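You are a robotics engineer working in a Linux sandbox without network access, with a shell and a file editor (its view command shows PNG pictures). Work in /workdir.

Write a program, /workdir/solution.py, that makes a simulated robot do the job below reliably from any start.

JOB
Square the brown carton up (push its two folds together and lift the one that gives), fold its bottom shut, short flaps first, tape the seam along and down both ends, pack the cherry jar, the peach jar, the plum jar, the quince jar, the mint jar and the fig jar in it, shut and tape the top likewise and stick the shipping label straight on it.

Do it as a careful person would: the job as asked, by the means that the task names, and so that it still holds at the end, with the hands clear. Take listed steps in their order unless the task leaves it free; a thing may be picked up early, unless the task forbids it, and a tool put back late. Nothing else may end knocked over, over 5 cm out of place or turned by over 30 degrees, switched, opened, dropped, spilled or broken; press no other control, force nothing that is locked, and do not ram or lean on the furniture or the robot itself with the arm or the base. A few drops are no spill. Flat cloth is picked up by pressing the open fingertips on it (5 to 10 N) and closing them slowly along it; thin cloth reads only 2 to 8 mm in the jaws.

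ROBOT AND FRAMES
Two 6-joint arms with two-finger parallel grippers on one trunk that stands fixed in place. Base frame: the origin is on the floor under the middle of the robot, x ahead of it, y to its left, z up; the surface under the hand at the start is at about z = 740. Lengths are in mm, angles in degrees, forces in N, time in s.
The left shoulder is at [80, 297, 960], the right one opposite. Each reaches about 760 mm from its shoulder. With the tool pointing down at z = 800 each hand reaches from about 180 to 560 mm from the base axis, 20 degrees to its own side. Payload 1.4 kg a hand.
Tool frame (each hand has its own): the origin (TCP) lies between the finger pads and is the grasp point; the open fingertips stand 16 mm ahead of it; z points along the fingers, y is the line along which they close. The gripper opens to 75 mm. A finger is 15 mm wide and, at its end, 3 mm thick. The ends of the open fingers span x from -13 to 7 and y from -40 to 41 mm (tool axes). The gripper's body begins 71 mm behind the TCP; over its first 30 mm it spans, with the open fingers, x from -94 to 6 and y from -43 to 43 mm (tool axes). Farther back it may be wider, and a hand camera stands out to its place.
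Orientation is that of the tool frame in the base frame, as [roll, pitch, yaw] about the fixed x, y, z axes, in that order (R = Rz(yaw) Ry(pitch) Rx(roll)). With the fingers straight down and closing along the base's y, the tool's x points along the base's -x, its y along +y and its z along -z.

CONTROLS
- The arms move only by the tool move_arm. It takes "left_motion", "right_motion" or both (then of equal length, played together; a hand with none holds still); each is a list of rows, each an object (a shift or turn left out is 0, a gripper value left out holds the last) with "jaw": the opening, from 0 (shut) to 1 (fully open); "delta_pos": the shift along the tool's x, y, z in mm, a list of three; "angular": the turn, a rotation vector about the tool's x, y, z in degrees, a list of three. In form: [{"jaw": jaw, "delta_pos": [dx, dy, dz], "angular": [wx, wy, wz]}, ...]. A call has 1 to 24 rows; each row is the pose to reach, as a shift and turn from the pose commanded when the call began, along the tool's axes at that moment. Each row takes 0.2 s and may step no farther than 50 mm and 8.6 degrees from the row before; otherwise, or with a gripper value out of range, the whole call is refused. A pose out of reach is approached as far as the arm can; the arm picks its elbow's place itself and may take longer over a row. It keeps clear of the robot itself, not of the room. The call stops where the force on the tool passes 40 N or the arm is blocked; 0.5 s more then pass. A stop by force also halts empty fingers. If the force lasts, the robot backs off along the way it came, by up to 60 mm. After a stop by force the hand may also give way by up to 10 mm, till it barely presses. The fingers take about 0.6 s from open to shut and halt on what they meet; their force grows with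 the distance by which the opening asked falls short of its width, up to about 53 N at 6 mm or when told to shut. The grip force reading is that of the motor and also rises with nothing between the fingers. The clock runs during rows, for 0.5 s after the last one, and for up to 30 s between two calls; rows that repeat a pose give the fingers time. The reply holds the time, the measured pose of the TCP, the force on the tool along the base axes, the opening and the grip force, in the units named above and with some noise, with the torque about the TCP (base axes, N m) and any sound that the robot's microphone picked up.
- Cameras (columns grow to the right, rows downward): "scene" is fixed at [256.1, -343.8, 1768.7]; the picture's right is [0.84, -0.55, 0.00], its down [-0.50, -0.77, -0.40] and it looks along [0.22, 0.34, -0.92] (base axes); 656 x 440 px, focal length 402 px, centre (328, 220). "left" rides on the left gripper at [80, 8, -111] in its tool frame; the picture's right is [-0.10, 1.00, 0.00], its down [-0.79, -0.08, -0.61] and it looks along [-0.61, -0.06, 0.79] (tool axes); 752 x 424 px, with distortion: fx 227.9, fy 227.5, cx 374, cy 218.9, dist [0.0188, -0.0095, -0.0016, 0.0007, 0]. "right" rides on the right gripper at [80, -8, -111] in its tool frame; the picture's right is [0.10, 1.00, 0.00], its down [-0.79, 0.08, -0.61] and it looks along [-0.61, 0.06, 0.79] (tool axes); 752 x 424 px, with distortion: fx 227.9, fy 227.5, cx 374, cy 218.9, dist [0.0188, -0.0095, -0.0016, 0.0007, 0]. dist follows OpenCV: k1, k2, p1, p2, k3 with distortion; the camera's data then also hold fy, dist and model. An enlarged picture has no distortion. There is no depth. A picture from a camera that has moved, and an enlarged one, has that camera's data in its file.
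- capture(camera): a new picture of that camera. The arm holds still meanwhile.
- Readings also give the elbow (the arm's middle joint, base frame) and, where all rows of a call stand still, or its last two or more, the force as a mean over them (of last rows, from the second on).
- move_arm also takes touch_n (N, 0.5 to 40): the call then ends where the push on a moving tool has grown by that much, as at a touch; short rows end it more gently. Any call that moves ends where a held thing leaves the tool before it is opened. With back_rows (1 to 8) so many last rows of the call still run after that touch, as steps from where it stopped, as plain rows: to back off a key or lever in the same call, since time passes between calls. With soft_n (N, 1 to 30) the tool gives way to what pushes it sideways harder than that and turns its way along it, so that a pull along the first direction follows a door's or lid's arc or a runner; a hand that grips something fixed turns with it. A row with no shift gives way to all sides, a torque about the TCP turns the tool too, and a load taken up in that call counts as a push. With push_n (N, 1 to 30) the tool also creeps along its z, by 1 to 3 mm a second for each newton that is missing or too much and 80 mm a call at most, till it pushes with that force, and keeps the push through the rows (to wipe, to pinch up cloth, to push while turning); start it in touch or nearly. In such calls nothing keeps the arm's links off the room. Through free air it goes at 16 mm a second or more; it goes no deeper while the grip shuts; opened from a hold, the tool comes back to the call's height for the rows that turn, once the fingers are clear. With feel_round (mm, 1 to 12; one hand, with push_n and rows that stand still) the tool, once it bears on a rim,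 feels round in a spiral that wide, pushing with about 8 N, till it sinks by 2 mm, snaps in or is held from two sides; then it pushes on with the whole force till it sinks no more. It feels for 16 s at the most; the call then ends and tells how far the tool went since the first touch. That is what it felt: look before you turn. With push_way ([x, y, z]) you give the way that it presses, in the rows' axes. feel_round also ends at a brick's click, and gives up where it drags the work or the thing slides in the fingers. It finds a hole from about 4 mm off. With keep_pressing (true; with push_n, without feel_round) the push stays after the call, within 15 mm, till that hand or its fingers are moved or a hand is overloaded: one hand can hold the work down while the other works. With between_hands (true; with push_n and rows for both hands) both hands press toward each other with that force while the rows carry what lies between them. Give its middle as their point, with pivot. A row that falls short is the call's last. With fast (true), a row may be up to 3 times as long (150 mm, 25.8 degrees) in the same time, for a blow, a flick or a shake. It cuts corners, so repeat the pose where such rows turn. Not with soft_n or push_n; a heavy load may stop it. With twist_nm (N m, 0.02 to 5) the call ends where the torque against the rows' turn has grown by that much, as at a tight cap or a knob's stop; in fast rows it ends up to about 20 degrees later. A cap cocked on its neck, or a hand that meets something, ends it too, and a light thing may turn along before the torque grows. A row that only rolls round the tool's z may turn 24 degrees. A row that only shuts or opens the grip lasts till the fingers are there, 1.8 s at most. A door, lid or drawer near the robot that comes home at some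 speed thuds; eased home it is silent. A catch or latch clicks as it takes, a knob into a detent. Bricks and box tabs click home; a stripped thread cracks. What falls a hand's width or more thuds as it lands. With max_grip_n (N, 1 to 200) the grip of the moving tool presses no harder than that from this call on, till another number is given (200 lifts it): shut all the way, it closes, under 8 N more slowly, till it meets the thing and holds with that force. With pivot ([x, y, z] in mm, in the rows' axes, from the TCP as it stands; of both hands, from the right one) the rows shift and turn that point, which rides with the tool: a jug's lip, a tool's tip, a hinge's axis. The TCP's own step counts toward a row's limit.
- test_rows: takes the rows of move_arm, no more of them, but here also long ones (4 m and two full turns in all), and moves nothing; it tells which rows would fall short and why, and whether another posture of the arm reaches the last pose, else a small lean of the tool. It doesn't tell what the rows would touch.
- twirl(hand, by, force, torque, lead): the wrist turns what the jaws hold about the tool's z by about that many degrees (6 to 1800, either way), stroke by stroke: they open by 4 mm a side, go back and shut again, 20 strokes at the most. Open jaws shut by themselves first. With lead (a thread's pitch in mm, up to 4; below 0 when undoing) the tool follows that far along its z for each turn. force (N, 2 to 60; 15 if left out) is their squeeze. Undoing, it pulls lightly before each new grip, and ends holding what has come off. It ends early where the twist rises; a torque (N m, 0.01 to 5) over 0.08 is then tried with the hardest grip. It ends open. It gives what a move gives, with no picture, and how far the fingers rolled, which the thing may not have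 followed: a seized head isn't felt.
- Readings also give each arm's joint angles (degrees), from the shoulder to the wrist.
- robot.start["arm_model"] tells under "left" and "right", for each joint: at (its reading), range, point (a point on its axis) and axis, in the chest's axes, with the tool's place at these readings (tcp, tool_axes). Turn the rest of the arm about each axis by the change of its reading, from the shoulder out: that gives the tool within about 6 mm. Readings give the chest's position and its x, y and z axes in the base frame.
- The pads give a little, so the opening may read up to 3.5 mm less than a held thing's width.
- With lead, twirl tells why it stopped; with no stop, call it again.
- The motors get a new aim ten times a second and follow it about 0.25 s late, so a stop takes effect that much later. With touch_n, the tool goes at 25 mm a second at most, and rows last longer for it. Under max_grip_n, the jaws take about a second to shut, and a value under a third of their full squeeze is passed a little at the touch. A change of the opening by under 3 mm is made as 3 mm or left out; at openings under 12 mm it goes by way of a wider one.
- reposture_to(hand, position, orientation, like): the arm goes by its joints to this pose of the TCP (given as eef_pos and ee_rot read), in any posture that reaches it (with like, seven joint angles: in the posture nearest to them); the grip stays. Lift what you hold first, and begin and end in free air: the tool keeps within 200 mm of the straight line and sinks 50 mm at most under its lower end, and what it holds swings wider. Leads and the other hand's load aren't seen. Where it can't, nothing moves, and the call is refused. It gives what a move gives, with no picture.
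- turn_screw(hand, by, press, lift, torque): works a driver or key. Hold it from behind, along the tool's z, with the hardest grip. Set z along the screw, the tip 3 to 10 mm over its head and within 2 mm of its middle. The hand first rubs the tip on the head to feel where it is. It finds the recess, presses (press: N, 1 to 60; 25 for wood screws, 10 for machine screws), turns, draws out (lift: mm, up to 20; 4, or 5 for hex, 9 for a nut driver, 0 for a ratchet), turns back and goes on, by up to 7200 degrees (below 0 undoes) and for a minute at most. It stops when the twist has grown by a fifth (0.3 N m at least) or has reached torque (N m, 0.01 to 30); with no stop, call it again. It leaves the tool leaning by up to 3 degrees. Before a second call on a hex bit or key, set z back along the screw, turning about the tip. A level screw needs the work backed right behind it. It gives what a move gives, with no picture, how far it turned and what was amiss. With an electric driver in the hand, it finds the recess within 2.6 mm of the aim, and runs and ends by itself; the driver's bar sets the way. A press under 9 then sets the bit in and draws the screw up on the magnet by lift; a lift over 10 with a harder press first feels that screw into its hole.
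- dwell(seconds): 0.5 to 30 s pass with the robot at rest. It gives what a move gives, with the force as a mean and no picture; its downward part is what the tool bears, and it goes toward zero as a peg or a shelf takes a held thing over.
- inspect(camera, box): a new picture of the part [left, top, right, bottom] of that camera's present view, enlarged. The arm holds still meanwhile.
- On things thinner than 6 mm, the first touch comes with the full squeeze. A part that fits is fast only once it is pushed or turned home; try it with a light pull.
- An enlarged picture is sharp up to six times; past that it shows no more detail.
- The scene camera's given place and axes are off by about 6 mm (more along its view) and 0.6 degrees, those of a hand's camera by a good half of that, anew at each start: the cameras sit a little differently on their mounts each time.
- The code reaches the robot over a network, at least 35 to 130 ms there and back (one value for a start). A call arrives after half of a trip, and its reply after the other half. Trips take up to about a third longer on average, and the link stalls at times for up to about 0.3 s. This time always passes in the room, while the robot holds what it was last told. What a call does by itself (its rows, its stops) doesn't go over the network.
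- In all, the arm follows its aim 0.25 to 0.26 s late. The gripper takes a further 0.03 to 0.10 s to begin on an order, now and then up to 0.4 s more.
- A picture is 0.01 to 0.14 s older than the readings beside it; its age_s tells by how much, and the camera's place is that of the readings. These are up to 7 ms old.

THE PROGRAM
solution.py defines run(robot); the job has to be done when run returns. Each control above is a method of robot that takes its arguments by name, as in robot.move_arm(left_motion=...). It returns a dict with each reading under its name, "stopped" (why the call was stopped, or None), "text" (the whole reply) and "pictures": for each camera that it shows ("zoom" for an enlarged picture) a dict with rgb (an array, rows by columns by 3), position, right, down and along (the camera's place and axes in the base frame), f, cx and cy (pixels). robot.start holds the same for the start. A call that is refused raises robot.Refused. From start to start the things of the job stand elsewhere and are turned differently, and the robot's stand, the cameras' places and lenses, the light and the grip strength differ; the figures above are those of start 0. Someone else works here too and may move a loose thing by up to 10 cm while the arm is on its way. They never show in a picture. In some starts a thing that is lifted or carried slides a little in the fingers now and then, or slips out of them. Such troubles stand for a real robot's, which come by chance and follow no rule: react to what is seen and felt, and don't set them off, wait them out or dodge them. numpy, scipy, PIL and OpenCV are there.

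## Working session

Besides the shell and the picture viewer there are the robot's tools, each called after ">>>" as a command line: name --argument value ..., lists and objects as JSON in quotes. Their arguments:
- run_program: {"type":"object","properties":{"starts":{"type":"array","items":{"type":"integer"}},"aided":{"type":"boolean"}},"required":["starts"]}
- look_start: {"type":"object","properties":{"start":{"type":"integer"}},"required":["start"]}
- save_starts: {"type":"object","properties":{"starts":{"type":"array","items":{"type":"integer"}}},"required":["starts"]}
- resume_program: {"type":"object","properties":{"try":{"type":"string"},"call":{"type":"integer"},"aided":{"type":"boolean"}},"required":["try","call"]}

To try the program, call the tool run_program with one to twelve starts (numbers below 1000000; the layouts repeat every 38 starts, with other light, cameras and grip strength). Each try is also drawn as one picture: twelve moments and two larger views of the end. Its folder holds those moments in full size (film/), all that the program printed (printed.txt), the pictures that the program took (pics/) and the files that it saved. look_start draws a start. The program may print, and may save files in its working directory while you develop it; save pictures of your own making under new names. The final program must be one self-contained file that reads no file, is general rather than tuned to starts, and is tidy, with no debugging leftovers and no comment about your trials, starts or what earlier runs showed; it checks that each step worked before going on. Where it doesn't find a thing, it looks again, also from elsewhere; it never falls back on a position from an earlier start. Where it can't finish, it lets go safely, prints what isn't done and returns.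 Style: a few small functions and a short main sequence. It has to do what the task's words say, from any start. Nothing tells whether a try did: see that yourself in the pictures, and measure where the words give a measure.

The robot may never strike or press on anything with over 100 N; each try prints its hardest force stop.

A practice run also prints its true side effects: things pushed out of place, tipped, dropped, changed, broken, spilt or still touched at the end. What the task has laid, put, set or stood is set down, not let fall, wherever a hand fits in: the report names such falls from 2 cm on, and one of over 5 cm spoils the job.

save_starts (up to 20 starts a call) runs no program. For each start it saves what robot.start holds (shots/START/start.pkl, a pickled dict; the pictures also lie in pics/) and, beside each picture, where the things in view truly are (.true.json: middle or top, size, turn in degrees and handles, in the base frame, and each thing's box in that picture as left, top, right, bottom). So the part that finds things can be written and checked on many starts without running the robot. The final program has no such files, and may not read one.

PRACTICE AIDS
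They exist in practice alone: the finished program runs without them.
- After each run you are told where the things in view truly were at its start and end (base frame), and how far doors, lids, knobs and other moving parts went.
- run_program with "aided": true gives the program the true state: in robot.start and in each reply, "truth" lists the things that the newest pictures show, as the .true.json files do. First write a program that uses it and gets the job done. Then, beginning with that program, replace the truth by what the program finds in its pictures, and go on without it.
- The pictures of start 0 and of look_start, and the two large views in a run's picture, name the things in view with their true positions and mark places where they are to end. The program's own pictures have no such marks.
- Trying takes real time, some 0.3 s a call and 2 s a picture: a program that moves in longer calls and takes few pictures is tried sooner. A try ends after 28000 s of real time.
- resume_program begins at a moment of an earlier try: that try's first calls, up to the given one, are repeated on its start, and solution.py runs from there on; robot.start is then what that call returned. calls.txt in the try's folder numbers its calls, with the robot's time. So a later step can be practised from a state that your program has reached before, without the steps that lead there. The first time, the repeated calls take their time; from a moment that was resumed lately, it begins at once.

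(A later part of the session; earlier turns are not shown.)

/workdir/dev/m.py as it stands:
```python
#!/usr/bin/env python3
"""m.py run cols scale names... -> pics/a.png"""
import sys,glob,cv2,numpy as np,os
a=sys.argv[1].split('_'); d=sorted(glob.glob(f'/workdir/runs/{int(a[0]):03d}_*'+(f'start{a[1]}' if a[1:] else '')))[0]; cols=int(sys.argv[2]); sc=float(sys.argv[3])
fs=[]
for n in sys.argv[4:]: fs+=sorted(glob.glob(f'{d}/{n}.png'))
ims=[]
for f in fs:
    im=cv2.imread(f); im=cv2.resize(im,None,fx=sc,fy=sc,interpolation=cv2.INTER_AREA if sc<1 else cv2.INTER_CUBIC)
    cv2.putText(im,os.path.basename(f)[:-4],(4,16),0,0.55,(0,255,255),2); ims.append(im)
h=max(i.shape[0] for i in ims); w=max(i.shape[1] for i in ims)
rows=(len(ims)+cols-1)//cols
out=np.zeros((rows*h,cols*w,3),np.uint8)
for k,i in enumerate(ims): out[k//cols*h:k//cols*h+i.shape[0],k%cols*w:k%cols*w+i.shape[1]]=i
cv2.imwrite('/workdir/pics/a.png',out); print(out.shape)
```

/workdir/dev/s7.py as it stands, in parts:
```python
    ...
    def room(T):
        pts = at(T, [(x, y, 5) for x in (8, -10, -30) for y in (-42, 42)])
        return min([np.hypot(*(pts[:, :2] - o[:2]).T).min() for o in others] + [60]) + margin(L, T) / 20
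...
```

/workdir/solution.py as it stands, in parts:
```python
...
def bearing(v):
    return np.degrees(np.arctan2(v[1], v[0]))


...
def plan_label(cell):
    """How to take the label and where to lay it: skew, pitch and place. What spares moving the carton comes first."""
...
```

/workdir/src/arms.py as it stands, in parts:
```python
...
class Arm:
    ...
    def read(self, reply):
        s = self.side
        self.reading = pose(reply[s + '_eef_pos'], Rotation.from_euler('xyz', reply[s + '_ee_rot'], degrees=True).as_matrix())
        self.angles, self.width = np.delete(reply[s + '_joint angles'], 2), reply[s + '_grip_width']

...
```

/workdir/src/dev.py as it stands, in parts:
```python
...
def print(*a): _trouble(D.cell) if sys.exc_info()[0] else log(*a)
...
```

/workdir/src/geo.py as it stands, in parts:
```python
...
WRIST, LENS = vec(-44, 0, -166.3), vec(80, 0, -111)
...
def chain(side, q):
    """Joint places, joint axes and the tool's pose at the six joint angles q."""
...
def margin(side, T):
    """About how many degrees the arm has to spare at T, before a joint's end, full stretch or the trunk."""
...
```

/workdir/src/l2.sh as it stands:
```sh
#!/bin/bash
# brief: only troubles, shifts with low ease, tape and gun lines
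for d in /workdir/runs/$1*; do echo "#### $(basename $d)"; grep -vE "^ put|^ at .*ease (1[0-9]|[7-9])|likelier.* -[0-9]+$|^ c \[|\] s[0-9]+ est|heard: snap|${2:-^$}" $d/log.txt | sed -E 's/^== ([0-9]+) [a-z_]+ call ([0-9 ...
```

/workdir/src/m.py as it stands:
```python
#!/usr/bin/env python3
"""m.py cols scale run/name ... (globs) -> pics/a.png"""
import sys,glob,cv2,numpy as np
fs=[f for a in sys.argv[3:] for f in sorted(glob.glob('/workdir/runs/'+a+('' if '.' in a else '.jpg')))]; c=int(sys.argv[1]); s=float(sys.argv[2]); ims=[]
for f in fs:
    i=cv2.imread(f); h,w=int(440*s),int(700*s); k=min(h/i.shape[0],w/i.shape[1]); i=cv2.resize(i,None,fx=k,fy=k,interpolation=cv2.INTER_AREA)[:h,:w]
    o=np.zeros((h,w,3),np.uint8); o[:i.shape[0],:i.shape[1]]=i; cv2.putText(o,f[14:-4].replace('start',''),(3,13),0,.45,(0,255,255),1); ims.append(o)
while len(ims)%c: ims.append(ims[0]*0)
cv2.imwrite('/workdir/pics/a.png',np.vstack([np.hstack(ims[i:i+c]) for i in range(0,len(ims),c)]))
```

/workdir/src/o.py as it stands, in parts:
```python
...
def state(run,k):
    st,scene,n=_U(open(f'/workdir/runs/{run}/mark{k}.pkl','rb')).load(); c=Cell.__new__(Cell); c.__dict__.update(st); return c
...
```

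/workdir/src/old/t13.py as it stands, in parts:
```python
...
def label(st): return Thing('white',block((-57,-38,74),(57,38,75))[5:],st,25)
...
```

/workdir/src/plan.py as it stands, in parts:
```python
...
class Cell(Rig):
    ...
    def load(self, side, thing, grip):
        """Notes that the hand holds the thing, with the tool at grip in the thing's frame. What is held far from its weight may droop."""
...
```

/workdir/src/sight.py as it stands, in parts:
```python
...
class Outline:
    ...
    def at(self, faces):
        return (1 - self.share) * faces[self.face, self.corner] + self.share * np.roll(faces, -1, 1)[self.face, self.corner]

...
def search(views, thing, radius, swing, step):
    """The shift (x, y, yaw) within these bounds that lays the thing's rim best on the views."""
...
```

```bash
cd /workdir/src; ./l2.sh 096 "" 190
```

```text
#### 096_start12
=0@0 =1@47 =2@86  gun in hand [14 0 0 10] 0.0 rest pitch 0.3 [-119 -35 28]
=3@99  shift drag lr [353 75 -27] to [490 40 5] ease 15
=4@167  shift carry l [392 10 -47] to [390 10 -88] ease 20
 at [396 24 -88] ease 20
=5@208  shift carry l [389 24 -87] to [475 -30 -38] ease 11
=6@245 TROUBLE 1 the carton was moved confirm:1084 < press_seam:1745 < tape_seam:1793
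 [258] | l [440 1 976] off [-2 -3 1] P[2 -0 -2] w73.6 | r [537 -187 1170] off [-1 -0 -0] P[1 1 1] w21.9
 [259] tr1 est [469 -19 -37 90 54 85 54 79] sup [0.84, 0.88, 0.86] true [483 -22 861] az -36 up -1.00 bbf:53 bw:90 fbf:53 lbf:87 rbf:87 rw:90
 gun in hand [-0.1 -3.3 0.9 -0.3] 0.92 rest pitch -0.0 [-121 -30 28]
 gun in hand [0.2 -1.1 0.4 -0.6] 0.8 rest pitch 0.9 [-131 -22 27]
 tape [124 1 35]P6r1 [-94 -3 58]P6r4 [-120 2 -1]P7r1
 gun in hand [1.8 -2.6 0.8 -0.4] 0.84 rest pitch 0.7 [-120 -32 30]
=7@335  shift hug lr [483 -26 -35] to [390 0 -2] ease 11
 shift hug lr [370 2 -3] to [410 0 -2] ease 13
 shift hug lr [425 3 1] to [410 0 -2] ease 15
=8@383  shift carry l [385 4 1] to [395 80 -25] ease 19
 at [395 78 -26] ease 20
 at [394 77 -26] ease 20
 at [395 78 -26] ease 20
=9@500  shift carry l [395 77 -26] to [415 -20 -75] ease 13
=10@567  shift carry l [417 -8 -72] to [470 -10 -40] ease 7
=11@610  gun in hand [-1.5 -1 0.2 -0.2] 0.88 rest pitch 0.8 [-132 -22 25]
 [647] heard: rip, snap, rip
 tape [122 -0 33]P6r1 [-93 -3 58]P4r4 [-127 7 -2]P7r2
 gun in hand [1.9 -3.2 0.9 -0.6] 0.84 rest pitch -0.1 [-119 -32 28]
=12@668  [673] STOP stopped in row 5 (right hand): the force on the tool passed its limit at 40 N (the re []
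TROUBLE 2 stopped in row 5 (right hand): the force on the to check:325 < peel_label:1893 < stick_label:1904
 [675] | l [276 233 1067] off [-0 -0 -0] P[-0 0 1] w0.0 | r [329 -424 816] off [-0 -0 -0] P[-0 0 0] w29.9
 [676] tr2 est [470 -7 -40 90 90 90 90 90] sup [0.94, 0.92, 1.0] true [475 -5 787] az -39 up 1.00 bw:90 lw:90
 [689] STOP stopped in row 5 (right hand): the force on the tool passed its limit at 40 N (the re []
TROUBLE 3 stopped in row 5 (right hand): the force on the to check:325 < peel_label:1893 < stick_label:1904
=13@759 =14@775 
#### 096_start13
=0@0 =1@47 =2@114  gun in hand [-6.6 -1.8 -2.3 1.4] 0.16 rest pitch 0.7 [-102 -21 25]
=3@127  at [465 -61 13] ease 6
 [163] STOP stopped in row 7 (left hand): the force on the tool passed its limit at 40 N (the rea []
TROUBLE 1 stopped in row 7 (left hand): the force on the too check:325 < open_tube:1547 < square_up:1584
 [165] | l [356 130 744] off [-0 -0 -0] P[-0 -0 0] w0.0 | r [512 -105 779] off [-0 -0 -0] P[0 0 -0] w2.7
 [166] tr1 est [520 0 32 178 0 0 0 0] sup [0.91, 0.95] bbf:-36 bw:178 lw:2 
TROUBLE 2 the carton was not found see_carton:1075
 [180] | l [281 227 1070] off [1 -2 1] P[0 -0 0] w0.0 | r [277 -231 1067] off [-3 -3 -2] P[2 3 -1] w2.3
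 [181] tr2 est [520 0 32 178 0 0 0 0] sup [0.0, 0.0, 0.0] bbf:-17 bw:176 rw:4
 [184] heard: thud
TROUBLE 3 the carton was not found see_carton:1075
TROUBLE 4 the carton was not found see_carton:1075
TROUBLE 5 the carton was not found see_carton:1075
FAILED AssertionError() 
#### 096_start17
=0@0 =1@47 =2@100  gun in hand [4 0 0 10] 0.0 rest pitch 0.3 [-113 -30 27]
=3@113 =4@168  shift carry l [424 76 -48] to [395 70 -82] ease 19
=5@209  shift carry l [388 66 -82] to [475 -30 -38] ease 11
=6@246  gun in hand [0.2 -1.1 0.5 -0.3] 0.72 rest pitch 1.6 [-132 -29 25]
 tape [126 3 36]P7r2 [-94 -1 61]P5r4 [-121 3 -2]P5r1
 gun in hand [1.7 -1.1 0.6 -0.4] 0.84 rest pitch 0.1 [-119 -31 27]
 likelier (0, 2) 52 14
=7@304  shift hug lr [473 -33 -36] to [390 0 -2] ease 11
 shift hug lr [370 2 0] to [410 0 -2] ease 15
=8@335  shift carry l [379 2 2] to [395 80 -25] ease 19
 at [392 78 -26] ease 20
 at [394 78 -26] ease 20
=9@451  shift carry l [393 77 -25] to [415 -20 -75] ease 13
=10@518  shift carry l [417 -13 -74] to [470 -10 -40] ease 7
 [531] STOP ["left hand: row 1 (row 1: the arm can't take that pose from this posture; short by 0.0 mm and 3.0 degrees)"]
TROUBLE 1 a pose was not reached check:325 < carry:1314 < bring:1388 < fold_top_longs:1708
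 [533] | l [520 55 856] off [-0 -0 -0] P[0 0 -0] w29.4 | r [284 -231 1070] off [-0 -0 -0] P[0 -0 -0] w0.0
 [534] tr1 est [417 -13 -74 91 52 88 0 88] sup [0.94, 0.88, 0.92] true [505 -13 787] az -33 up 1.00 btf:50 ltf:87 lw:90 rtf:87
=11@569  gun in hand [2.7 -0.5 0.6 -2.4] 0.68 rest pitch 2.8 [-133 -30 26]
 [592] heard: rip, snap, rip
 [606] heard: rip, snap, rip
 tape [124 2 34]P7r2 [-99 -1 61]P5r4 [-126 6 -4]P7r2
 gun in hand [1.3 -2.4 0.8 0.1] 0.8 rest pitch 0.5 [-119 -30 29]
=12@627  shift hug lr [501 -20 -35] to [500 30 -32] ease 17
=13@671  gun in hand [20 -0.2 -0.1 -1.9] 0.12 rest pitch -1.0 [-120 -20 33]
=14@685 
#### 096_start19
=0@0 =1@47 =2@99  gun in hand [3.6 -2.4 -2.3 -1.7] 0.32 rest pitch 0.3 [-127 -11 32]
=3@113  shift drag lr [359 -54 34] to [370 40 42] ease 11
=4@183  shift carry l [365 -34 -47] to [365 -30 -90] ease 19
=5@224  shift carry l [367 -26 -90] to [325 60 -35] ease 6
 at [323 61 -33] ease 6
=6@263  at [323 53 -38] ease 5
 gun in hand [4.8 -2.5 0 1.5] 0.84 rest pitch -0.2 [-130 -21 26]
 [292] STOP ["right hand: row 16 (row 16: the arm would meet the robot's body; short by 9.0 mm and 1.0 degrees)"]
TROUBLE 1 a pose was not reached check:325 < roll:1754 < roll:2101 < draw_tape:1782 < draw_tape:2098 < tape_seam:1799
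 [294] | l [296 149 919] off [-0 -0 -0] P[0 -1 -3] w0.0 | r [218 128 915] off [-0 -0 -0] P[-0 -1 -2] w21.7
 [295] tr1 est [323 53 -38 89 52 83 52 83] sup [0.93, 0.97, 0.95] true [328 52 861] az -37 up -1.00 bbf:91 fbf:91 lbf:95 rbf:94 rw:90
 [299] STOP ["right hand: row 1 (row 1: the arm would meet the robot's body; short by 10.0 mm and 0.0 degrees)"]
TROUBLE 2 the right hand has no free way travel:937 < put:1136 < let_go:1948
 [301] | l [293 157 986] off [-0 -0 -0] P[-0 0 1] w0.0 | r [207 129 905] off [-0 -0 -0] P[-0 -1 -2] w21.7
 [302] tr2 est [323 53 -38 89 52 83 52 83] sup [0.93, 0.97, 0.95] true [328 53 861] az -38 up -1.00 bbf:91 bw:90 fbf:91 lbf:94 rbf:94 rw:90
 [306] STOP ["right hand: row 1 (row 1: the arm would meet the robot's body; short by 7.0 mm and 0.0 degrees)"]
TROUBLE 3 the right hand has no free way travel:937 < put:1136 < let_go:1948
TROUBLE 4 the right hand has no free way travel:937 < put:1136 < let_go:1948
TROUBLE 5 the right hand has no free way travel:937 < put:1136 < let_go:1948
FAILED AssertionError() 
#### 096_start2
=0@0 =1@65 TROUBLE 1 something stands where the jar is to go put:1141 < store_jar:1184 < clear_jars:1198
 [112] | l [408 455 842] off [0 0 4] P[0 0 -8] w49.0 | r [275 -228 1069] off [-4 1 0] P[-1 0 1] w0.0
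 [113] tr1 est [414 -57 -11 178 0 0 0 0] sup [] bw:178 rw:2
 truth {'cherry': [412.0, 456.0, 832.0], 'peach': [405.0, 485.0, 771.0], 'plum': [492.0, 316.0, 770.0], 'quince': [350.0, 590.0, 770.0], 'mint': [338.0, 522.0, 770.0], 'fig': [488.0, 471.0, 
TROUBLE 2 something stands where the jar is to go put:1141 < store_jar:1184 < let_go:1946
 [122] | l [409 454 842] off [2 -1 4] P[0 0 -9] w49.0 | r [273 -226 1070] off [-2 1 1] P[-2 0 2] w0.0
 [123] tr2 est [414 -57 -11 178 0 0 0 0] sup [] bw:178 rw:2
 truth {'cherry': [412.0, 455.0, 832.0], 'peach': [405.0, 485.0, 771.0], 'plum': [492.0, 316.0, 770.0], 'quince': [350.0, 590.0, 770.0], 'mint': [338.0, 522.0, 770.0], 'fig': [488.0, 471.0, 
TROUBLE 3 something stands where the jar is to go put:1141 < store_jar:1184 < let_go:1946
TROUBLE 4 something stands where the jar is to go put:1141 < store_jar:1184 < let_go:1946
TROUBLE 5 something stands where the jar is to go put:1141 < store_jar:1184 < let_go:1946
FAILED AssertionError() 
#### 096_start22
=0@0 =1@47 =2@99  gun in hand [2 0 0 20] 0.0 rest pitch -0.2 [-125 -31 26]
=3@114  shift drag lr [336 -68 0] to [380 40 30] ease 5
 shift drag lr [377 37 30] to [345 60 48] ease 12
 [175] STOP ["right hand: row 5 (row 5: the arm would meet the robot's body; short by 4.0 mm and 4.0 degrees)"]
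TROUBLE 1 a pose was not reached check:325 < lift:1538 < open_tube:1549 < square_up:1584
 [177] | l [393 227 745] off [-0 -0 -0] P[-0 -1 -2] w0.0 | r [376 -38 802] off [-0 -0 -0] P[-1 0 0] w2.6
 [178] tr1 est [455 30 0 178 0 0 0 0] sup [0.99, 0.95, 0.95] bbf:-18 bw:175 lw:5 
TROUBLE 2 the carton was not found see_carton:1075
 [192] | l [277 227 1068] off [-2 -1 -1] P[-1 -0 0] w0.0 | r [274 -233 1065] off [-6 -4 -4] P[-0 2 1] w2.2
 [193] tr2 est [455 30 0 178 0 0 0 0] sup [0.0, 0.0, 0.0] bbf:-19 bw:176 rw:4
 [196] heard: thud
 shift drag lr [318 -113 -5] to [380 40 30] ease 5
 shift drag lr [375 48 29] to [345 60 48] ease 12
 [263] STOP ["right hand: row 5 (row 5: the arm would meet the robot's body; short by 4.0 mm and 4.0 degrees)"]
TROUBLE 3 a pose was not reached check:325 < lift:1538 < open_tube:1549 < square_up:1584
TROUBLE 4 the carton was not found see_carton:1075
TROUBLE 5 a pose was not reached check:325 < lift:1538 < open_tube:1549 < square_up:1584
FAILED AssertionError() 
#### 096_start36
=0@0 =1@47 TROUBLE 1 the jar is not in the fingers take:1112 < clear_jars:1197
 [51] | l [568 351 782] off [2 10 -1] P[0 -1 0] w0.0 | r [282 -226 1073] off [3 3 5] P[2 1 -4] w0.0
 [52] tr1 est [367 104 -18 178 0 0 0 0] sup [] lw:2
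 truth {'cherry': [312.0, 432.0, 770.0], 'peach': [661.0, 442.0, 770.0], 'plum': [404.0, 337.0, 770.0], 'quince': [419.0, 505.0, 770.0], 'mint': [488.0, 421.0, 770.0], 'fig': [603.0, 306.0, 
TROUBLE 2 the jar was not found locate:1096 < take:1106 < clear_jars:1197
 [66] | l [451 361 1040] off [-2 -0 0] P[-1 1 0] w68.4 | r [280 -230 1067] off [1 -1 -1] P[0 -0 1] w0.0
 [67] tr2 est [366 104 -18 178 0 0 0 0] sup [0.95] lw:2
 truth {'cherry': [312.0, 432.0, 770.0], 'peach': [661.0, 442.0, 770.0], 'plum': [404.0, 337.0, 770.0], 'quince': [419.0, 505.0, 770.0], 'mint': [488.0, 421.0, 770.0], 'fig': [591.0, 305.0, 
TROUBLE 3 the jar was not found locate:1096 < take:1106 < clear_jars:1197
TROUBLE 4 the jar was not found locate:1096 < take:1106 < clear_jars:1197
TROUBLE 5 the jar was not found locate:1096 < take:1106 < clear_jars:1197
FAILED AssertionError() 
#### 096_start7
=0@0 =1@47  [81] STOP stopped in row 6 (left hand): the held thing left the tool; the commanded pose is now []
TROUBLE 1 stopped in row 6 (left hand): the held thing left check:325 < travel:938 < put:1136 < store_jar:1184 < clear_jars:1198
 [83] | l [431 405 918] off [-0 -0 -0] P[0 0 -2] w0.0 | r [282 -226 1073] off [-0 -0 -0] P[0 0 -0] w0.0
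 [84] tr1 est [434 -4 4 178 0 0 0 0] sup [] lw:2
 truth {'cherry': [362.0, 586.0, 770.0], 'peach': [481.0, 487.0, 770.0], 'plum': [356.0, 324.0, 770.0], 'quince': [449.0, 340.0, 765.0], 'mint': [319.0, 437.0, 770.0], 'fig': [425.0, 544.0, 
=2@94  gun in hand [-8 0 0 22] 0.0 rest pitch -0.2 [-127 -27 27]
=3@106  shift drag lr [431 -1 4] to [385 50 42] ease 15
=4@176  shift carry l [409 47 -46] to [400 50 -85] ease 20
=5@217  shift carry l [406 55 -84] to [470 -20 -38] ease 9
=6@254  at [451 -36 -32] ease 6
 [262] STOP stopped in row 6 (right hand): the held thing left the tool; the commanded pose is no []
TROUBLE 2 stopped in row 6 (right hand): the held thing left check:325 < travel:938 < tape_seam:1792
 [264] | l [278 233 1066] off [-0 -0 -0] P[0 -0 -0] w0.0 | r [294 -624 856] off [-0 -0 -0] P[-0 -1 -7] w0.0
 [265] tr2 est [451 -36 -32 91 52 83 52 83] sup [0.95, 0.83, 0.87] true [460 -39 861] az -32 up -1.00 bbf:50 bw:89 fbf:53 rbf:88 rw:91
 truth {'cherry': [362.0, 586.0, 770.0], 'peach': [481.0, 487.0, 770.0], 'quince': [449.0, 340.0, 765.0], 'mint': [319.0, 437.0, 770.0], 'fig': [425.0, 544.0, 770.0], 'label': [534.0, -477.0
 at [448 -35 -32] ease 6
 gun in hand [0.7 -1.8 0.6 0.9] 0.76 rest pitch 0.6 [-131 -22 32]
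 tape [128 1 35]P7r1 [-90 4 64]P6r4 [-124 4 -2]P7r1
 gun in hand [10.9 -1.7 0.6 3.5] 0.64 rest pitch -1.8 [-128 -25 27]
=7@332  shift hug lr [451 -37 -32] to [455 -40 -10] ease 18
 at [459 -38 -7] ease 22
 shift hug lr [459 -38 -7] to [390 0 -2] ease 11
FAILED AttributeError("'NoneType' object has no attribute '__name__'") <lambda>:2052 < g:2049 < tip_over:1420 < turn_over:1434 < attempt:1960
 [361] | l [272 231 1065] off [-7 2 -3] P[0 1 0] w0.0 | r [281 -226 1070] off [2 3 1] P[1 -1 -0] w0.0
 [362] fail est [307 2 -3 92 90 90 90 90] sup [0.88, 0.91, 0.93] true [319 2 854] az -3 up 0.00 bw:89 rw:91
```

```bash
cd /workdir/src; head -12 /workdir/runs/096_start2/log.txt | cut -c1-260; ./m.py 2 0.9 '096_start2/v1_3' '096_start2/v2_3' '096_start36/v1_3' '096_start36/v2_1'
```

```text
== 0 survey call 0 t 0
 c [414 -57 -11] b [750 92 -4] g [585 -299 -0] l [567 -451 -26] edge 282 [[461.0, 222.0], [484.0, 309.0], [477.0, 462.0], [654.0, 142.0], [636.0, 225.0], [645.0, 339.0]]
== 1 clear_jars call 65 t 150
 put jar l [652 140 0] -> [405 545 -50] w 48.6
 put jar l [638 231 0] -> [345 590 -22] w 49.0
 put jar l [647 344 0] -> [330 515 75] w 49.0
 put jar l [461 226 0] -> [405 455 5] w 49.0
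TROUBLE 1 something stands where the jar is to go put:1141 < store_jar:1184 < clear_jars:1198
 [112] | l [408 455 842] off [0 0 4] P[0 0 -8] w49.0 | r [275 -228 1069] off [-4 1 0] P[-1 0 1] w0.0
 [113] tr1 est [414 -57 -11 178 0 0 0 0] sup [] bbf:0 btf:0 bw:178 lbf:0 rbf:-0 rtf:-0 rw:2
 truth {'cherry': [412.0, 456.0, 832.0], 'peach': [405.0, 485.0, 771.0], 'plum': [492.0, 316.0, 770.0], 'quince': [350.0, 590.0, 770.0], 'mint': [338.0, 522.0, 770.0], 'fig': [488.0, 471.0, 770.0], 'label': [583.0, -451.0, 815.0]}
 put jar l [461 226 0] -> [405 455 5] w 49.0
```

View /workdir/pics/a.png

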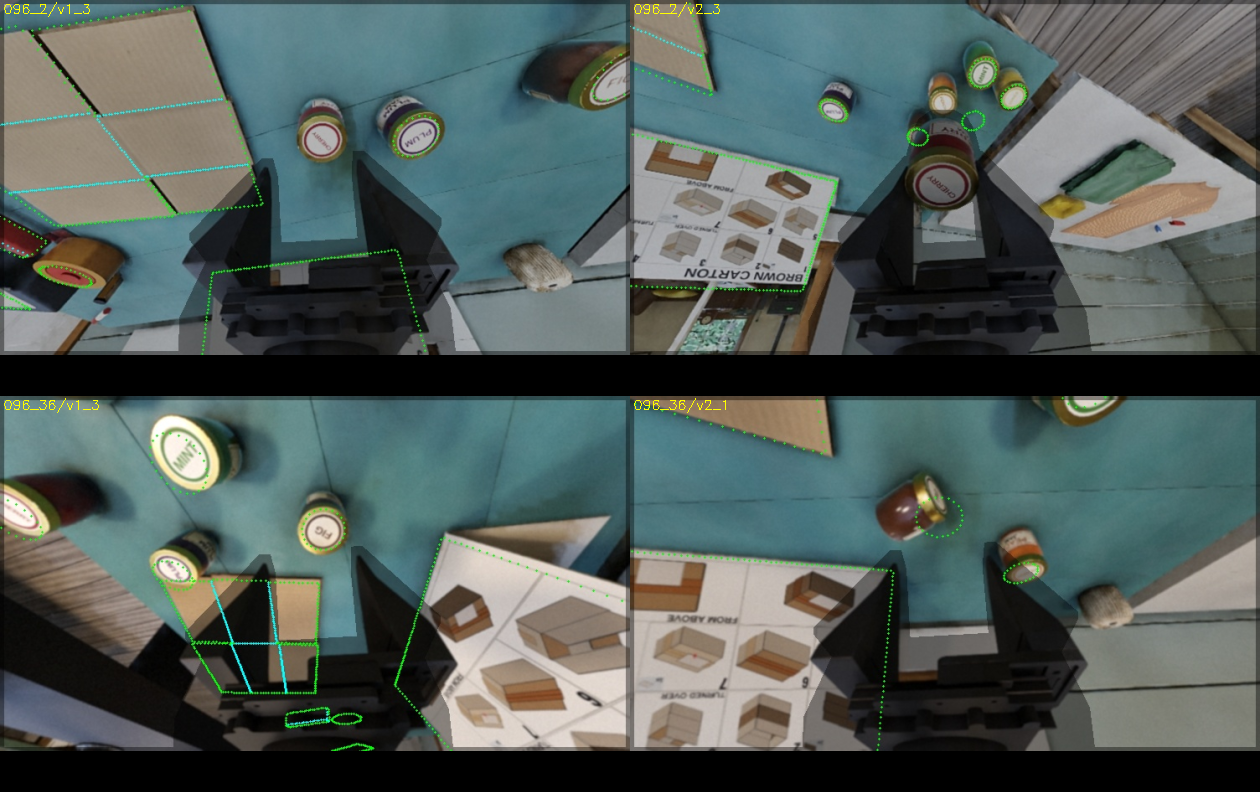

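```bash
cd /workdir/src; grep -E "^\[|eef_pos|ee_rot|_force:|stopped|reach|^\{" /workdir/runs/096_start13/stops.txt | cut -c1-330 | head -14;  grep -E "^\[|right_eef_pos|right_ee_rot|right_joint|right_elb|reach" /workdir/runs/096_start22/stops.txt | cut -c1-200 | head -6; grep -E "^\[|right_eef_pos|right_ee_rot|right_joint|reach" /workdir/runs/096_start19/stops.txt | cut -c1-200 | head -5; ./m.py 3 0.7 '096_start13/tr1' '096_start22/tr1' '096_start19/tr1'
```

```text
[163] time_s: 310.4
left_eef_pos: [373.8, 134.2, 761.2]
left_ee_rot: [-145.6, 1.1, -145.7]
left_force: [-0.4, 1.6, 2.3]
left_grip_force: 0.0
right_eef_pos: [514.6, -102.6, 806.9]
right_ee_rot: [-122.3, 12.3, -39.2]
right_force: [-0.3, -0.1, 1.8]
right_grip_force: 49.9
stopped in row 7 (left hand): the force on the tool passed its limit at 40 N (the readings are from after the stop); the commanded pose is now the measured one
{'left': (array([-1. , -6.7,  1.5,  4. , -0.3, -0.9]), array([ 12.4,  29.9, 136.4, -13.4,  67.9,  51.8])), 'right': (array([ 0. ,  0.3,  0.5,  2.8, -0.5, -1. ]), array([  16.6,   37.5,  126.7,  -34.7,   55.4, -100.6]))}
[175] time_s: 366.3
right_eef_pos: [364.2, -38.4, 800.0]
right_ee_rot: [-113.2, 8.7, -69.0]
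right_joint angles: [57.9, 42.0, 0.0, 147.6, -72.9, 120.2, -66.3]
right_elbow: [165.0, -133.0, 1156.0]
right hand out of reach, approached as far as the arm can: row 5 (row 5: the arm would meet the robot's body; short by 4.0 mm and 4.0 degrees)
[292] time_s: 596.6
right_eef_pos: [141.2, 195.9, 1087.4]
right_ee_rot: [-111.8, 42.6, -67.9]
right_joint angles: [97.8, 21.5, 0.0, 83.7, 14.8, 146.9, -19.5]
right hand out of reach, approached as far as the arm can: row 16 (row 16: the arm would meet the robot's body; short by 9.0 mm and 1.0 degrees)
```

View /workdir/pics/a.png

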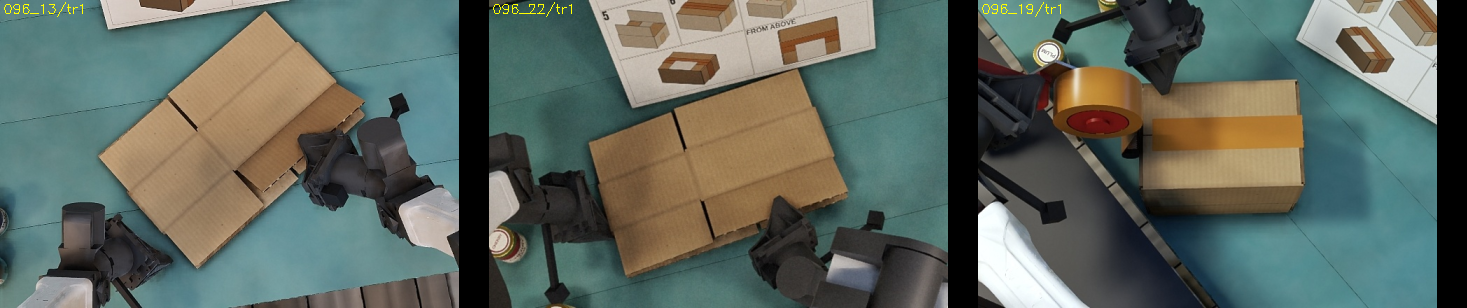

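```bash
cd /workdir/src; cat > a3.py <<'E'
from o import *
import re
def ray(s,u,v):
    p=json.load(open(f'/workdir/shots/{s}/pics/000_scene.json')); d=np.array(p['along'])+np.array(p['right'])*(u-p['cx'])/p['f']+np.array(p['down'])*(v-p['cy'])/p['f']; return np.array(p['position']),d
print([ (o+d*(919-o[2])/d[2])[:2].round().tolist() for o,d in [ray(19,245,297),ray(19,245,282),ray(12,430,785-440)]])
for f in sorted(glob.glob('/workdir/runs/09*/stops.txt')):
  for blk in re.split(r'(?m)^(?=\[\d+\] )',open(f).read()):
    m=re.search(r"(left|right) hand out of reach.*robot's body; short by ([\d.]+)",blk)
    if m:
        s=m[1]; q=np.delete(json.loads(re.search(s+r'_joint angles: (\[.*\])',blk)[1]),2); P,A,T=chain(s,q)
        print(f[14:25],blk[:5],s,m[2],'j4',P[3].round(),'wrist',at(T,WRIST).round(),'cam',at(T,LENS+(5,0,-16)).round(),'tcp',T[:3,3].round(),'m',margin(s,T).round())
E
python3 a3.py; cat sight.py
```

```text
[[-30.0, -19.0], [-7.0, 13.0], [-35.0, 36.0]]
095_start31 [430] right 9.0 j4 [ 153. -229. 1022.] wrist [ 205. -190.  985.] cam [ 163. -125.  875.] tcp [ 316. -119.  874.] m -8.0
095_start31 [443] right 7.0 j4 [ 153. -230. 1022.] wrist [ 204. -191.  986.] cam [ 164. -125.  875.] tcp [ 317. -123.  875.] m -8.0
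095_start31 [456] right 5.0 j4 [ 154. -230. 1021.] wrist [ 205. -191.  985.] cam [ 165. -125.  875.] tcp [ 318. -121.  875.] m -7.0
095_start31 [469] right 8.0 j4 [ 154. -230. 1021.] wrist [ 205. -192.  984.] cam [ 163. -126.  875.] tcp [ 316. -121.  873.] m -8.0
095_start31 [482] right 6.0 j4 [ 154. -231. 1020.] wrist [ 206. -192.  984.] cam [ 164. -126.  875.] tcp [ 317. -119.  874.] m -8.0
096_start19 [292] right 9.0 j4 [  10.   66. 1199.] wrist [   1.  129. 1162.] cam [  67.   64. 1064.] tcp [ 141.  196. 1087.] m 31.0
096_start19 [299] right 10.0 j4 [  11.   66. 1204.] wrist [   3.  128. 1165.] cam [  65.   65. 1063.] tcp [ 138.  198. 1084.] m 33.0
096_start19 [306] right 7.0 j4 [  11.   66. 1208.] wrist [   3.  127. 1167.] cam [  62.   65. 1063.] tcp [ 132.  200. 1079.] m 34.0
096_start19 [313] right 15.0 j4 [  11.   65. 1218.] wrist [   3.  125. 1175.] cam [  58.   63. 1069.] tcp [ 126.  200. 1080.] m 36.0
096_start19 [320] right 4.0 j4 [  11.   65. 1226.] wrist [   4.  123. 1180.] cam [  54.   62. 1071.] tcp [ 119.  200. 1078.] m 34.0
096_start22 [175] right 4.0 j4 [ 174. -118.  905.] wrist [209. -62. 871.] cam [ 288. -166.  836.] tcp [364. -38. 800.] m 7.0
096_start22 [263] right 4.0 j4 [ 174. -119.  904.] wrist [209. -63. 871.] cam [ 287. -167.  837.] tcp [364. -40. 800.] m 7.0
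096_start22 [337] right 4.0 j4 [ 173. -117.  905.] wrist [207. -61. 872.] cam [ 288. -163.  836.] tcp [361. -34. 799.] m 7.0


# ---------------------------------------------------------------- seeing

JITTER = vec(1, 1, 1, 0.25, 0.25, 0.25)
# Finger and body of a hand as corners in tool axes; a finger's y counts from its pad.
FINGER = np.array([(x, y, z) for x, t, z in ((7, 3, 16), (-11, 3, 16), (9, 9, -12), (-45, 9, -20), (9, 24, -55), (-90, 24, -55)) for y in (0, t)], float)
PALM = np.vstack([grid((-94, 7), (-44, 44), (-62, -90)), grid((-75, -13), (-32, 32), (-190,))])
CAMERA = grid((62, 108), (-24, 24), (-105, -150))


def hand_parts(width):
    return [(FINGER + (0, width / 2, 0)) * (1, k, 1) for k in (1, -1)] + [PALM, CAMERA]


class View:
    """A hand camera's picture, undistorted and evenly bright, and where it was taken from."""

    def __init__(self, arm, other, picture):
        self.arm, self.faults, self.shake = arm, faults(arm.side, arm.angles), np.zeros(6)
        self.tool = nudged(arm.reading, self.faults[:, :6] @ arm.slack())
        axes = frame(picture['along'], picture['right'])
        self.mount = inv(arm.reading) @ pose(picture['position'], axes)
        self.lens = np.array([[picture['f'], 0, picture['cx']], [0, picture.get('fy', picture['f']), picture['cy']], [0, 0, 1]])
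        maps = cv2.initUndistortRectifyMap(self.lens, picture.get('dist'), None, self.lens, picture['rgb'].shape[1::-1], cv2.CV_32F)
        rgb = cv2.GaussianBlur(cv2.remap(picture['rgb'].astype('f4'), *maps, cv2.INTER_CUBIC, borderMode=cv2.BORDER_REPLICATE), (0, 0), 0.6)
        self.clear = self.unhidden(rgb.shape[:2], other)
        self.rgb = rgb * np.float32(105 / rgb.mean())

    def unhidden(self, shape, other):
        """Which pixels neither the hand's own parts, a jar in it nor the other hand cover."""
        own = [at(self.camera() @ inv(self.mount), part) for part in hand_parts(self.arm.width)[:3] + [self.arm.load] * isinstance(self.arm.thing, Jar)]
        hidden = np.zeros(shape, np.uint8)
        for part in own + [at(other.true(), part) for part in hand_parts(other.width)]:
            pixels, depth = self.project(part)
            if (depth > 20).sum() > 2:
                cv2.fillConvexPoly(hidden, cv2.convexHull(pixels[depth > 20].astype(np.int32)), 1)
        hidden[[0, -1]] = hidden[:, [0, -1]] = 1
        return cv2.dilate(hidden, np.ones((9, 9))) == 0

    def camera(self, twist=0):
        return nudged(self.tool, self.faults @ self.arm.fault + self.shake + twist) @ self.mount

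    def project(self, points, twist=0):
        local = at(inv(self.camera(twist)), points) @ self.lens.T
        return local[..., :2] / np.maximum(local[..., 2:], 1), local[..., 2]

    def sample(self, image, points):
        """The image's values at these points of the room, and whether each is in view."""
        pixels, depth = self.project(points)
        u, v = np.moveaxis(np.clip(pixels + 0.5, 0, np.array(self.clear.shape[::-1]) - 1).astype(int), -1, 0)
        return image[v, u], self.clear[v, u] & (depth > 20)


def tint(view, colour):
    """A map of the view from -1 (surely not this colour) to 1 (surely so)."""
    r, g, b = view.rgb.transpose(2, 0, 1)
    total = r + g + b + 20
    warm, red = (r - b) / total, (r - g) / total
    scores = {'card': lambda: np.minimum((warm - 0.03) / 0.04, (0.2 - red) / 0.04), 'red': lambda: ((r - 2 * g + b) / total - 0.12) / 0.08,
              'white': lambda: (view.rgb.min(2) - 125) / 45, 'teal': lambda: np.minimum((-warm - 0.04) / 0.03, (-red - 0.045) / 0.025)}
    return np.clip(scores[colour](), -1, 1)


def normals(faces):
    return unit(np.cross(faces[:, 1] - faces[:, 0], faces[:, 2] - faces[:, 1]))


def covering(faces, eye, points):
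    """Where on the sight line from the eye (0) to each point (1) the nearest face lies; inf if there is none."""
    rays, corners, n = (points - eye).T, faces - eye, normals(faces)
    sides = np.cross(corners, np.roll(corners, -1, 1)) @ rays
    share = (n * corners[:, 0]).sum(1)[:, None] / np.minimum(n @ rays, -1e-9)
    return np.where((sides <= 0).all(1), share, np.inf).min(0)


class Outline:
    """Points on the edges of a thing that a view should show, each with the direction across its edge."""

    def __init__(self, view, thing, state, spacing):
        faces, self.thing, self.eye = thing.faces(state), thing, view.camera()[:3, 3]
        n, ends = normals(faces), np.roll(faces, -1, 1)
        lengths = norm(ends - faces, axis=2)
        lit = ((self.eye - faces[:, 0]) * n).sum(1) > 0
        lit &= (lengths[:, :2].min(1) > 4) | (n[:, 2] > 0.5)
        counts = (np.round(lengths / spacing + 0.2) * lit[:, None]).astype(int).ravel()
        self.face, self.corner = np.divmod(np.repeat(np.arange(len(counts)), counts), faces.shape[1])
        self.share = np.concatenate([(np.arange(c) + 0.5) / max(c, 1) for c in counts])[:, None]
        self.faces, self.points = faces[lit], self.at(faces)
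        self.across = unit(np.cross((ends - faces)[self.face, self.corner], n[self.face]))
        self.shown = self.cover(-0.3) > 0.985
        self.rim = np.isinf(self.cover(0.8))
        self.along = unit((ends - faces)[self.face, self.corner])

    def at(self, faces):
        return (1 - self.share) * faces[self.face, self.corner] + self.share * np.roll(faces, -1, 1)[self.face, self.corner]

    def cover(self, offset):
        return covering(self.faces, self.eye, self.points + offset * self.across) if len(self.points) else np.zeros(0)

    def probes(self, offset):
        """Pairs of points just inside and just outside the thing's rim."""
        good = self.rim & np.isfinite(self.cover(-offset)) & np.isinf(self.cover(offset))
        return (self.points + np.multiply.outer((-offset, offset), self.across))[:, good]


def contrast(views, thing, moves, offsets):
    """For each of these moves of the thing: how many probes of its rim the views bear out, and how many they show."""
    borne, shown = np.zeros((2, len(moves)))
    for view in views:
        outline, image = Outline(view, thing, thing.state, max(10, 2.5 * offsets[0])), tint(view, thing.colour)
        probes = np.hstack([outline.probes(offset) for offset in offsets])
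        for part in np.array_split(np.arange(len(moves)), len(moves) // 2000 + 1):
            (inner, seen), (outer, also) = [view.sample(image, at(moves[part], p)) for p in probes]
            borne[part] += (seen * also * (inner - outer) / 2).sum(1)
            shown[part] += (seen * also).sum(1)
    return borne, shown


def moves_about(centre, shifts, turns):
    moves = np.tile(np.eye(4), (len(turns), 1, 1))
    moves[:, :3, :3] = Rotation.from_rotvec(turns, degrees=True).as_matrix()
    moves[:, :3, 3] = centre - moves[:, :3, :3] @ centre + shifts
    return moves


def spread(bounds, steps):
    return grid(*[step * np.arange(-(bound // step), bound // step + 1) for bound, step in zip(bounds, steps)])


def search(views, thing, radius, swing, step):
    """The shift (x, y, yaw) within these bounds that lays the thing's rim best on the views."""
    size = np.ptp(thing.faces(thing.state).reshape(-1, 3), axis=0).max()
    steps = vec(step, step, np.degrees(2 * step / size))
    shifts = spread((radius, radius, swing), steps)
    borne, shown = contrast(views, thing, moves_about(vec(*thing.state[:2], 0), shifts * (1, 1, 0), shifts * Z), (step, 2.5 * step))
    return shifts[(borne - 0.15 * shown - 0.05 * norm(shifts / steps, axis=1)).argmax()]


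def aim_error(view, thing):
    """The twist of the hand, about its camera, that lays the thing's rim best on the view."""
    camera = view.camera()
    turns = spread((11, 11, 8), (1.2, 1.2, 2)) @ camera[:3, :3].T
    moves = moves_about(camera[:3, 3], 0, turns)
    borne, shown = contrast([view], thing, moves, (10, 25))
    return gap(view.tool, inv(moves[(borne - 0.15 * shown - 0.1 * norm(turns, axis=1)).argmax()]) @ view.tool)


def edges(view, outline, reach):
    """Finds the picture's edge within reach pixels of each point: which are in view, which were found, where, and their normals."""
    start, depth = view.project(outline.points)
    normal = unit(view.project(outline.points + 0.1 * outline.along)[0] - start + 1e-9) @ [[0, 1], [-1, 0]]
    steps = np.arange(-reach - 3, reach + 3.01, 0.25)
    u, v = np.moveaxis(start[:, None] + steps[:, None] * normal[:, None], -1, 0).astype('f4')
    profile, shade, clear = [cv2.remap(image, u, v, cv2.INTER_LINEAR) for image in (view.rgb, tint(view, outline.thing.colour), view.clear.astype('f4'))]
    if reach > 4:
        slope = -60 * gaussian_filter1d(shade, reach, axis=1, order=1) * reach * outline.rim[:, None]
    else:
        slope = 4 * norm(gaussian_filter1d(profile, 2, axis=1, order=1), axis=2) * (np.roll(shade, 10, 1) > -0.5)
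    peaks = (slope >= np.roll(slope, 1, 1)) & (slope > np.roll(slope, -1, 1)) & (np.abs(steps) <= reach)
    best = (slope * peaks * np.exp(-(steps / reach) ** 2)).argmax(1)
    seen = outline.shown & (depth > 30) & (clear[:, len(steps) // 2] > 0.9)
    return seen, seen & ((slope * peaks * clear)[np.arange(len(best)), best] > 9), start + steps[best, None] * normal, normal


def refine(view, thing, doubt, shake=0, reaches=(6, 4, 3, 2, 2)):
    """Fits the thing's state, and the arms' faults as far as doubt (the covariance of both) allows, to the view's edges.

    Returns the change of state and faults, its covariance, and the share of the rim that lies on an edge.
    """
    n, first = len(thing.state), 24 * SIDES.index(view.arm.side)
    prior, twisting = block_diag(doubt, np.diag(JITTER ** 2)), np.zeros((6, n + 54))
    twisting[:, n + first:n + first + 24], twisting[:, -6:] = view.faults, np.eye(6)
    x, after, support = np.r_[np.zeros(n + 48), shake + np.zeros(6)], prior, 0.0
    for reach in reaches:
        view.shake, state = twisting @ x, thing.state + x[:n]
        outline = Outline(view, thing, state, 7)
        if not outline.shown.any():
            break
        seen, found, target, normal = edges(view, outline, reach)

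        def miss(points, twist=0):
            return ((target - view.project(points, twist)[0]) * normal).sum(1)[found]

        error = miss(outline.points)
        J = np.array([error - miss(outline.points, d) for d in 0.01 * np.eye(6)]).T @ twisting / 0.01
        for k in np.flatnonzero(doubt.diagonal()[:n]):
            J[:, k] = (error - miss(outline.at(thing.faces(state + 0.01 * np.eye(n)[k])))) / 0.01
        dx = np.zeros_like(x)
        for scale in (reach, reach / 2, reach / 4):
            weight = np.where(outline.rim[found], 1.0, 0.3) / (1 + ((error - J @ dx) / scale) ** 2) / max(1, scale)
            after = np.linalg.solve(np.eye(len(x)) + prior @ (J.T * weight) @ J, prior)
            dx = after @ (J.T * weight) @ (error + J @ x) - x
        x = x + dx
        support = (outline.rim[found] & (np.abs(error - J @ dx) < 1.2)).sum() / max((seen & outline.rim).sum(), thing.fewest)
    view.shake = np.zeros(6)
    return x[:-6], after[:-6, :-6], support
```

```bash
cd /workdir/src; sed -n 1893p /workdir/runs/096_start12/solution.py; grep -E "^\[|right_eef_pos|right_ee_rot|right_force|right_grip_w" /workdir/runs/096_start12/stops.txt | cut -c1-100; cat > a3.py <<'E'
from o import *
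for r in ('096_start12','096_start17'):
    c=state(r,12); c.room.kept=[]; sk,pi,pl=plan_label(c); print(sk,pi,pl[:3,3],bearing(pl[:3,0]),c.room.label.state,state(r,13).room.label.state, c.room.gun.state)
E
python3 a3.py; ls /workdir/runs/096_start12/pics | tail -24 | grep png | tr '\n' ' '; ./m.py 3 0.75 '096_start12/v2_3' '096_start12/s12' '096_start17/s12'
```

```text
    cell.go(RIGHT, way[1], step=8)
[673] time_s: 1378.1
right_eef_pos: [328.3, -425.3, 828.1]
right_ee_rot: [-131.4, 10.7, -96.8]
right_force: [3.1, -2.0, -2.8]
right_grip_width: 29.9
[689] time_s: 1402.1
right_eef_pos: [336.3, -428.8, 828.3]
right_ee_rot: [-131.5, 10.3, -97.0]
right_force: [4.6, -1.3, -3.2]
right_grip_width: 29.9
15 45 [  0.  -38.   47.7] 0.0 [ 379.3 -435.8  -18.8] [ 378.5 -436.7  -18.3] [ 500. -570.   30.]
-60 45 [  0.  -38.   47.7] 180.0 [ 488.2 -391.1   32.9] [ 488.7 -393.7   33.4] [ 335. -510.   20.]
760_right.png 770_left.png 771_right.png 774_left.png 775_right.png 784_left.png 785_right.png 787_right.png 817_zoom.png 819_right.png 827_right.png 833_zoom.png 
```

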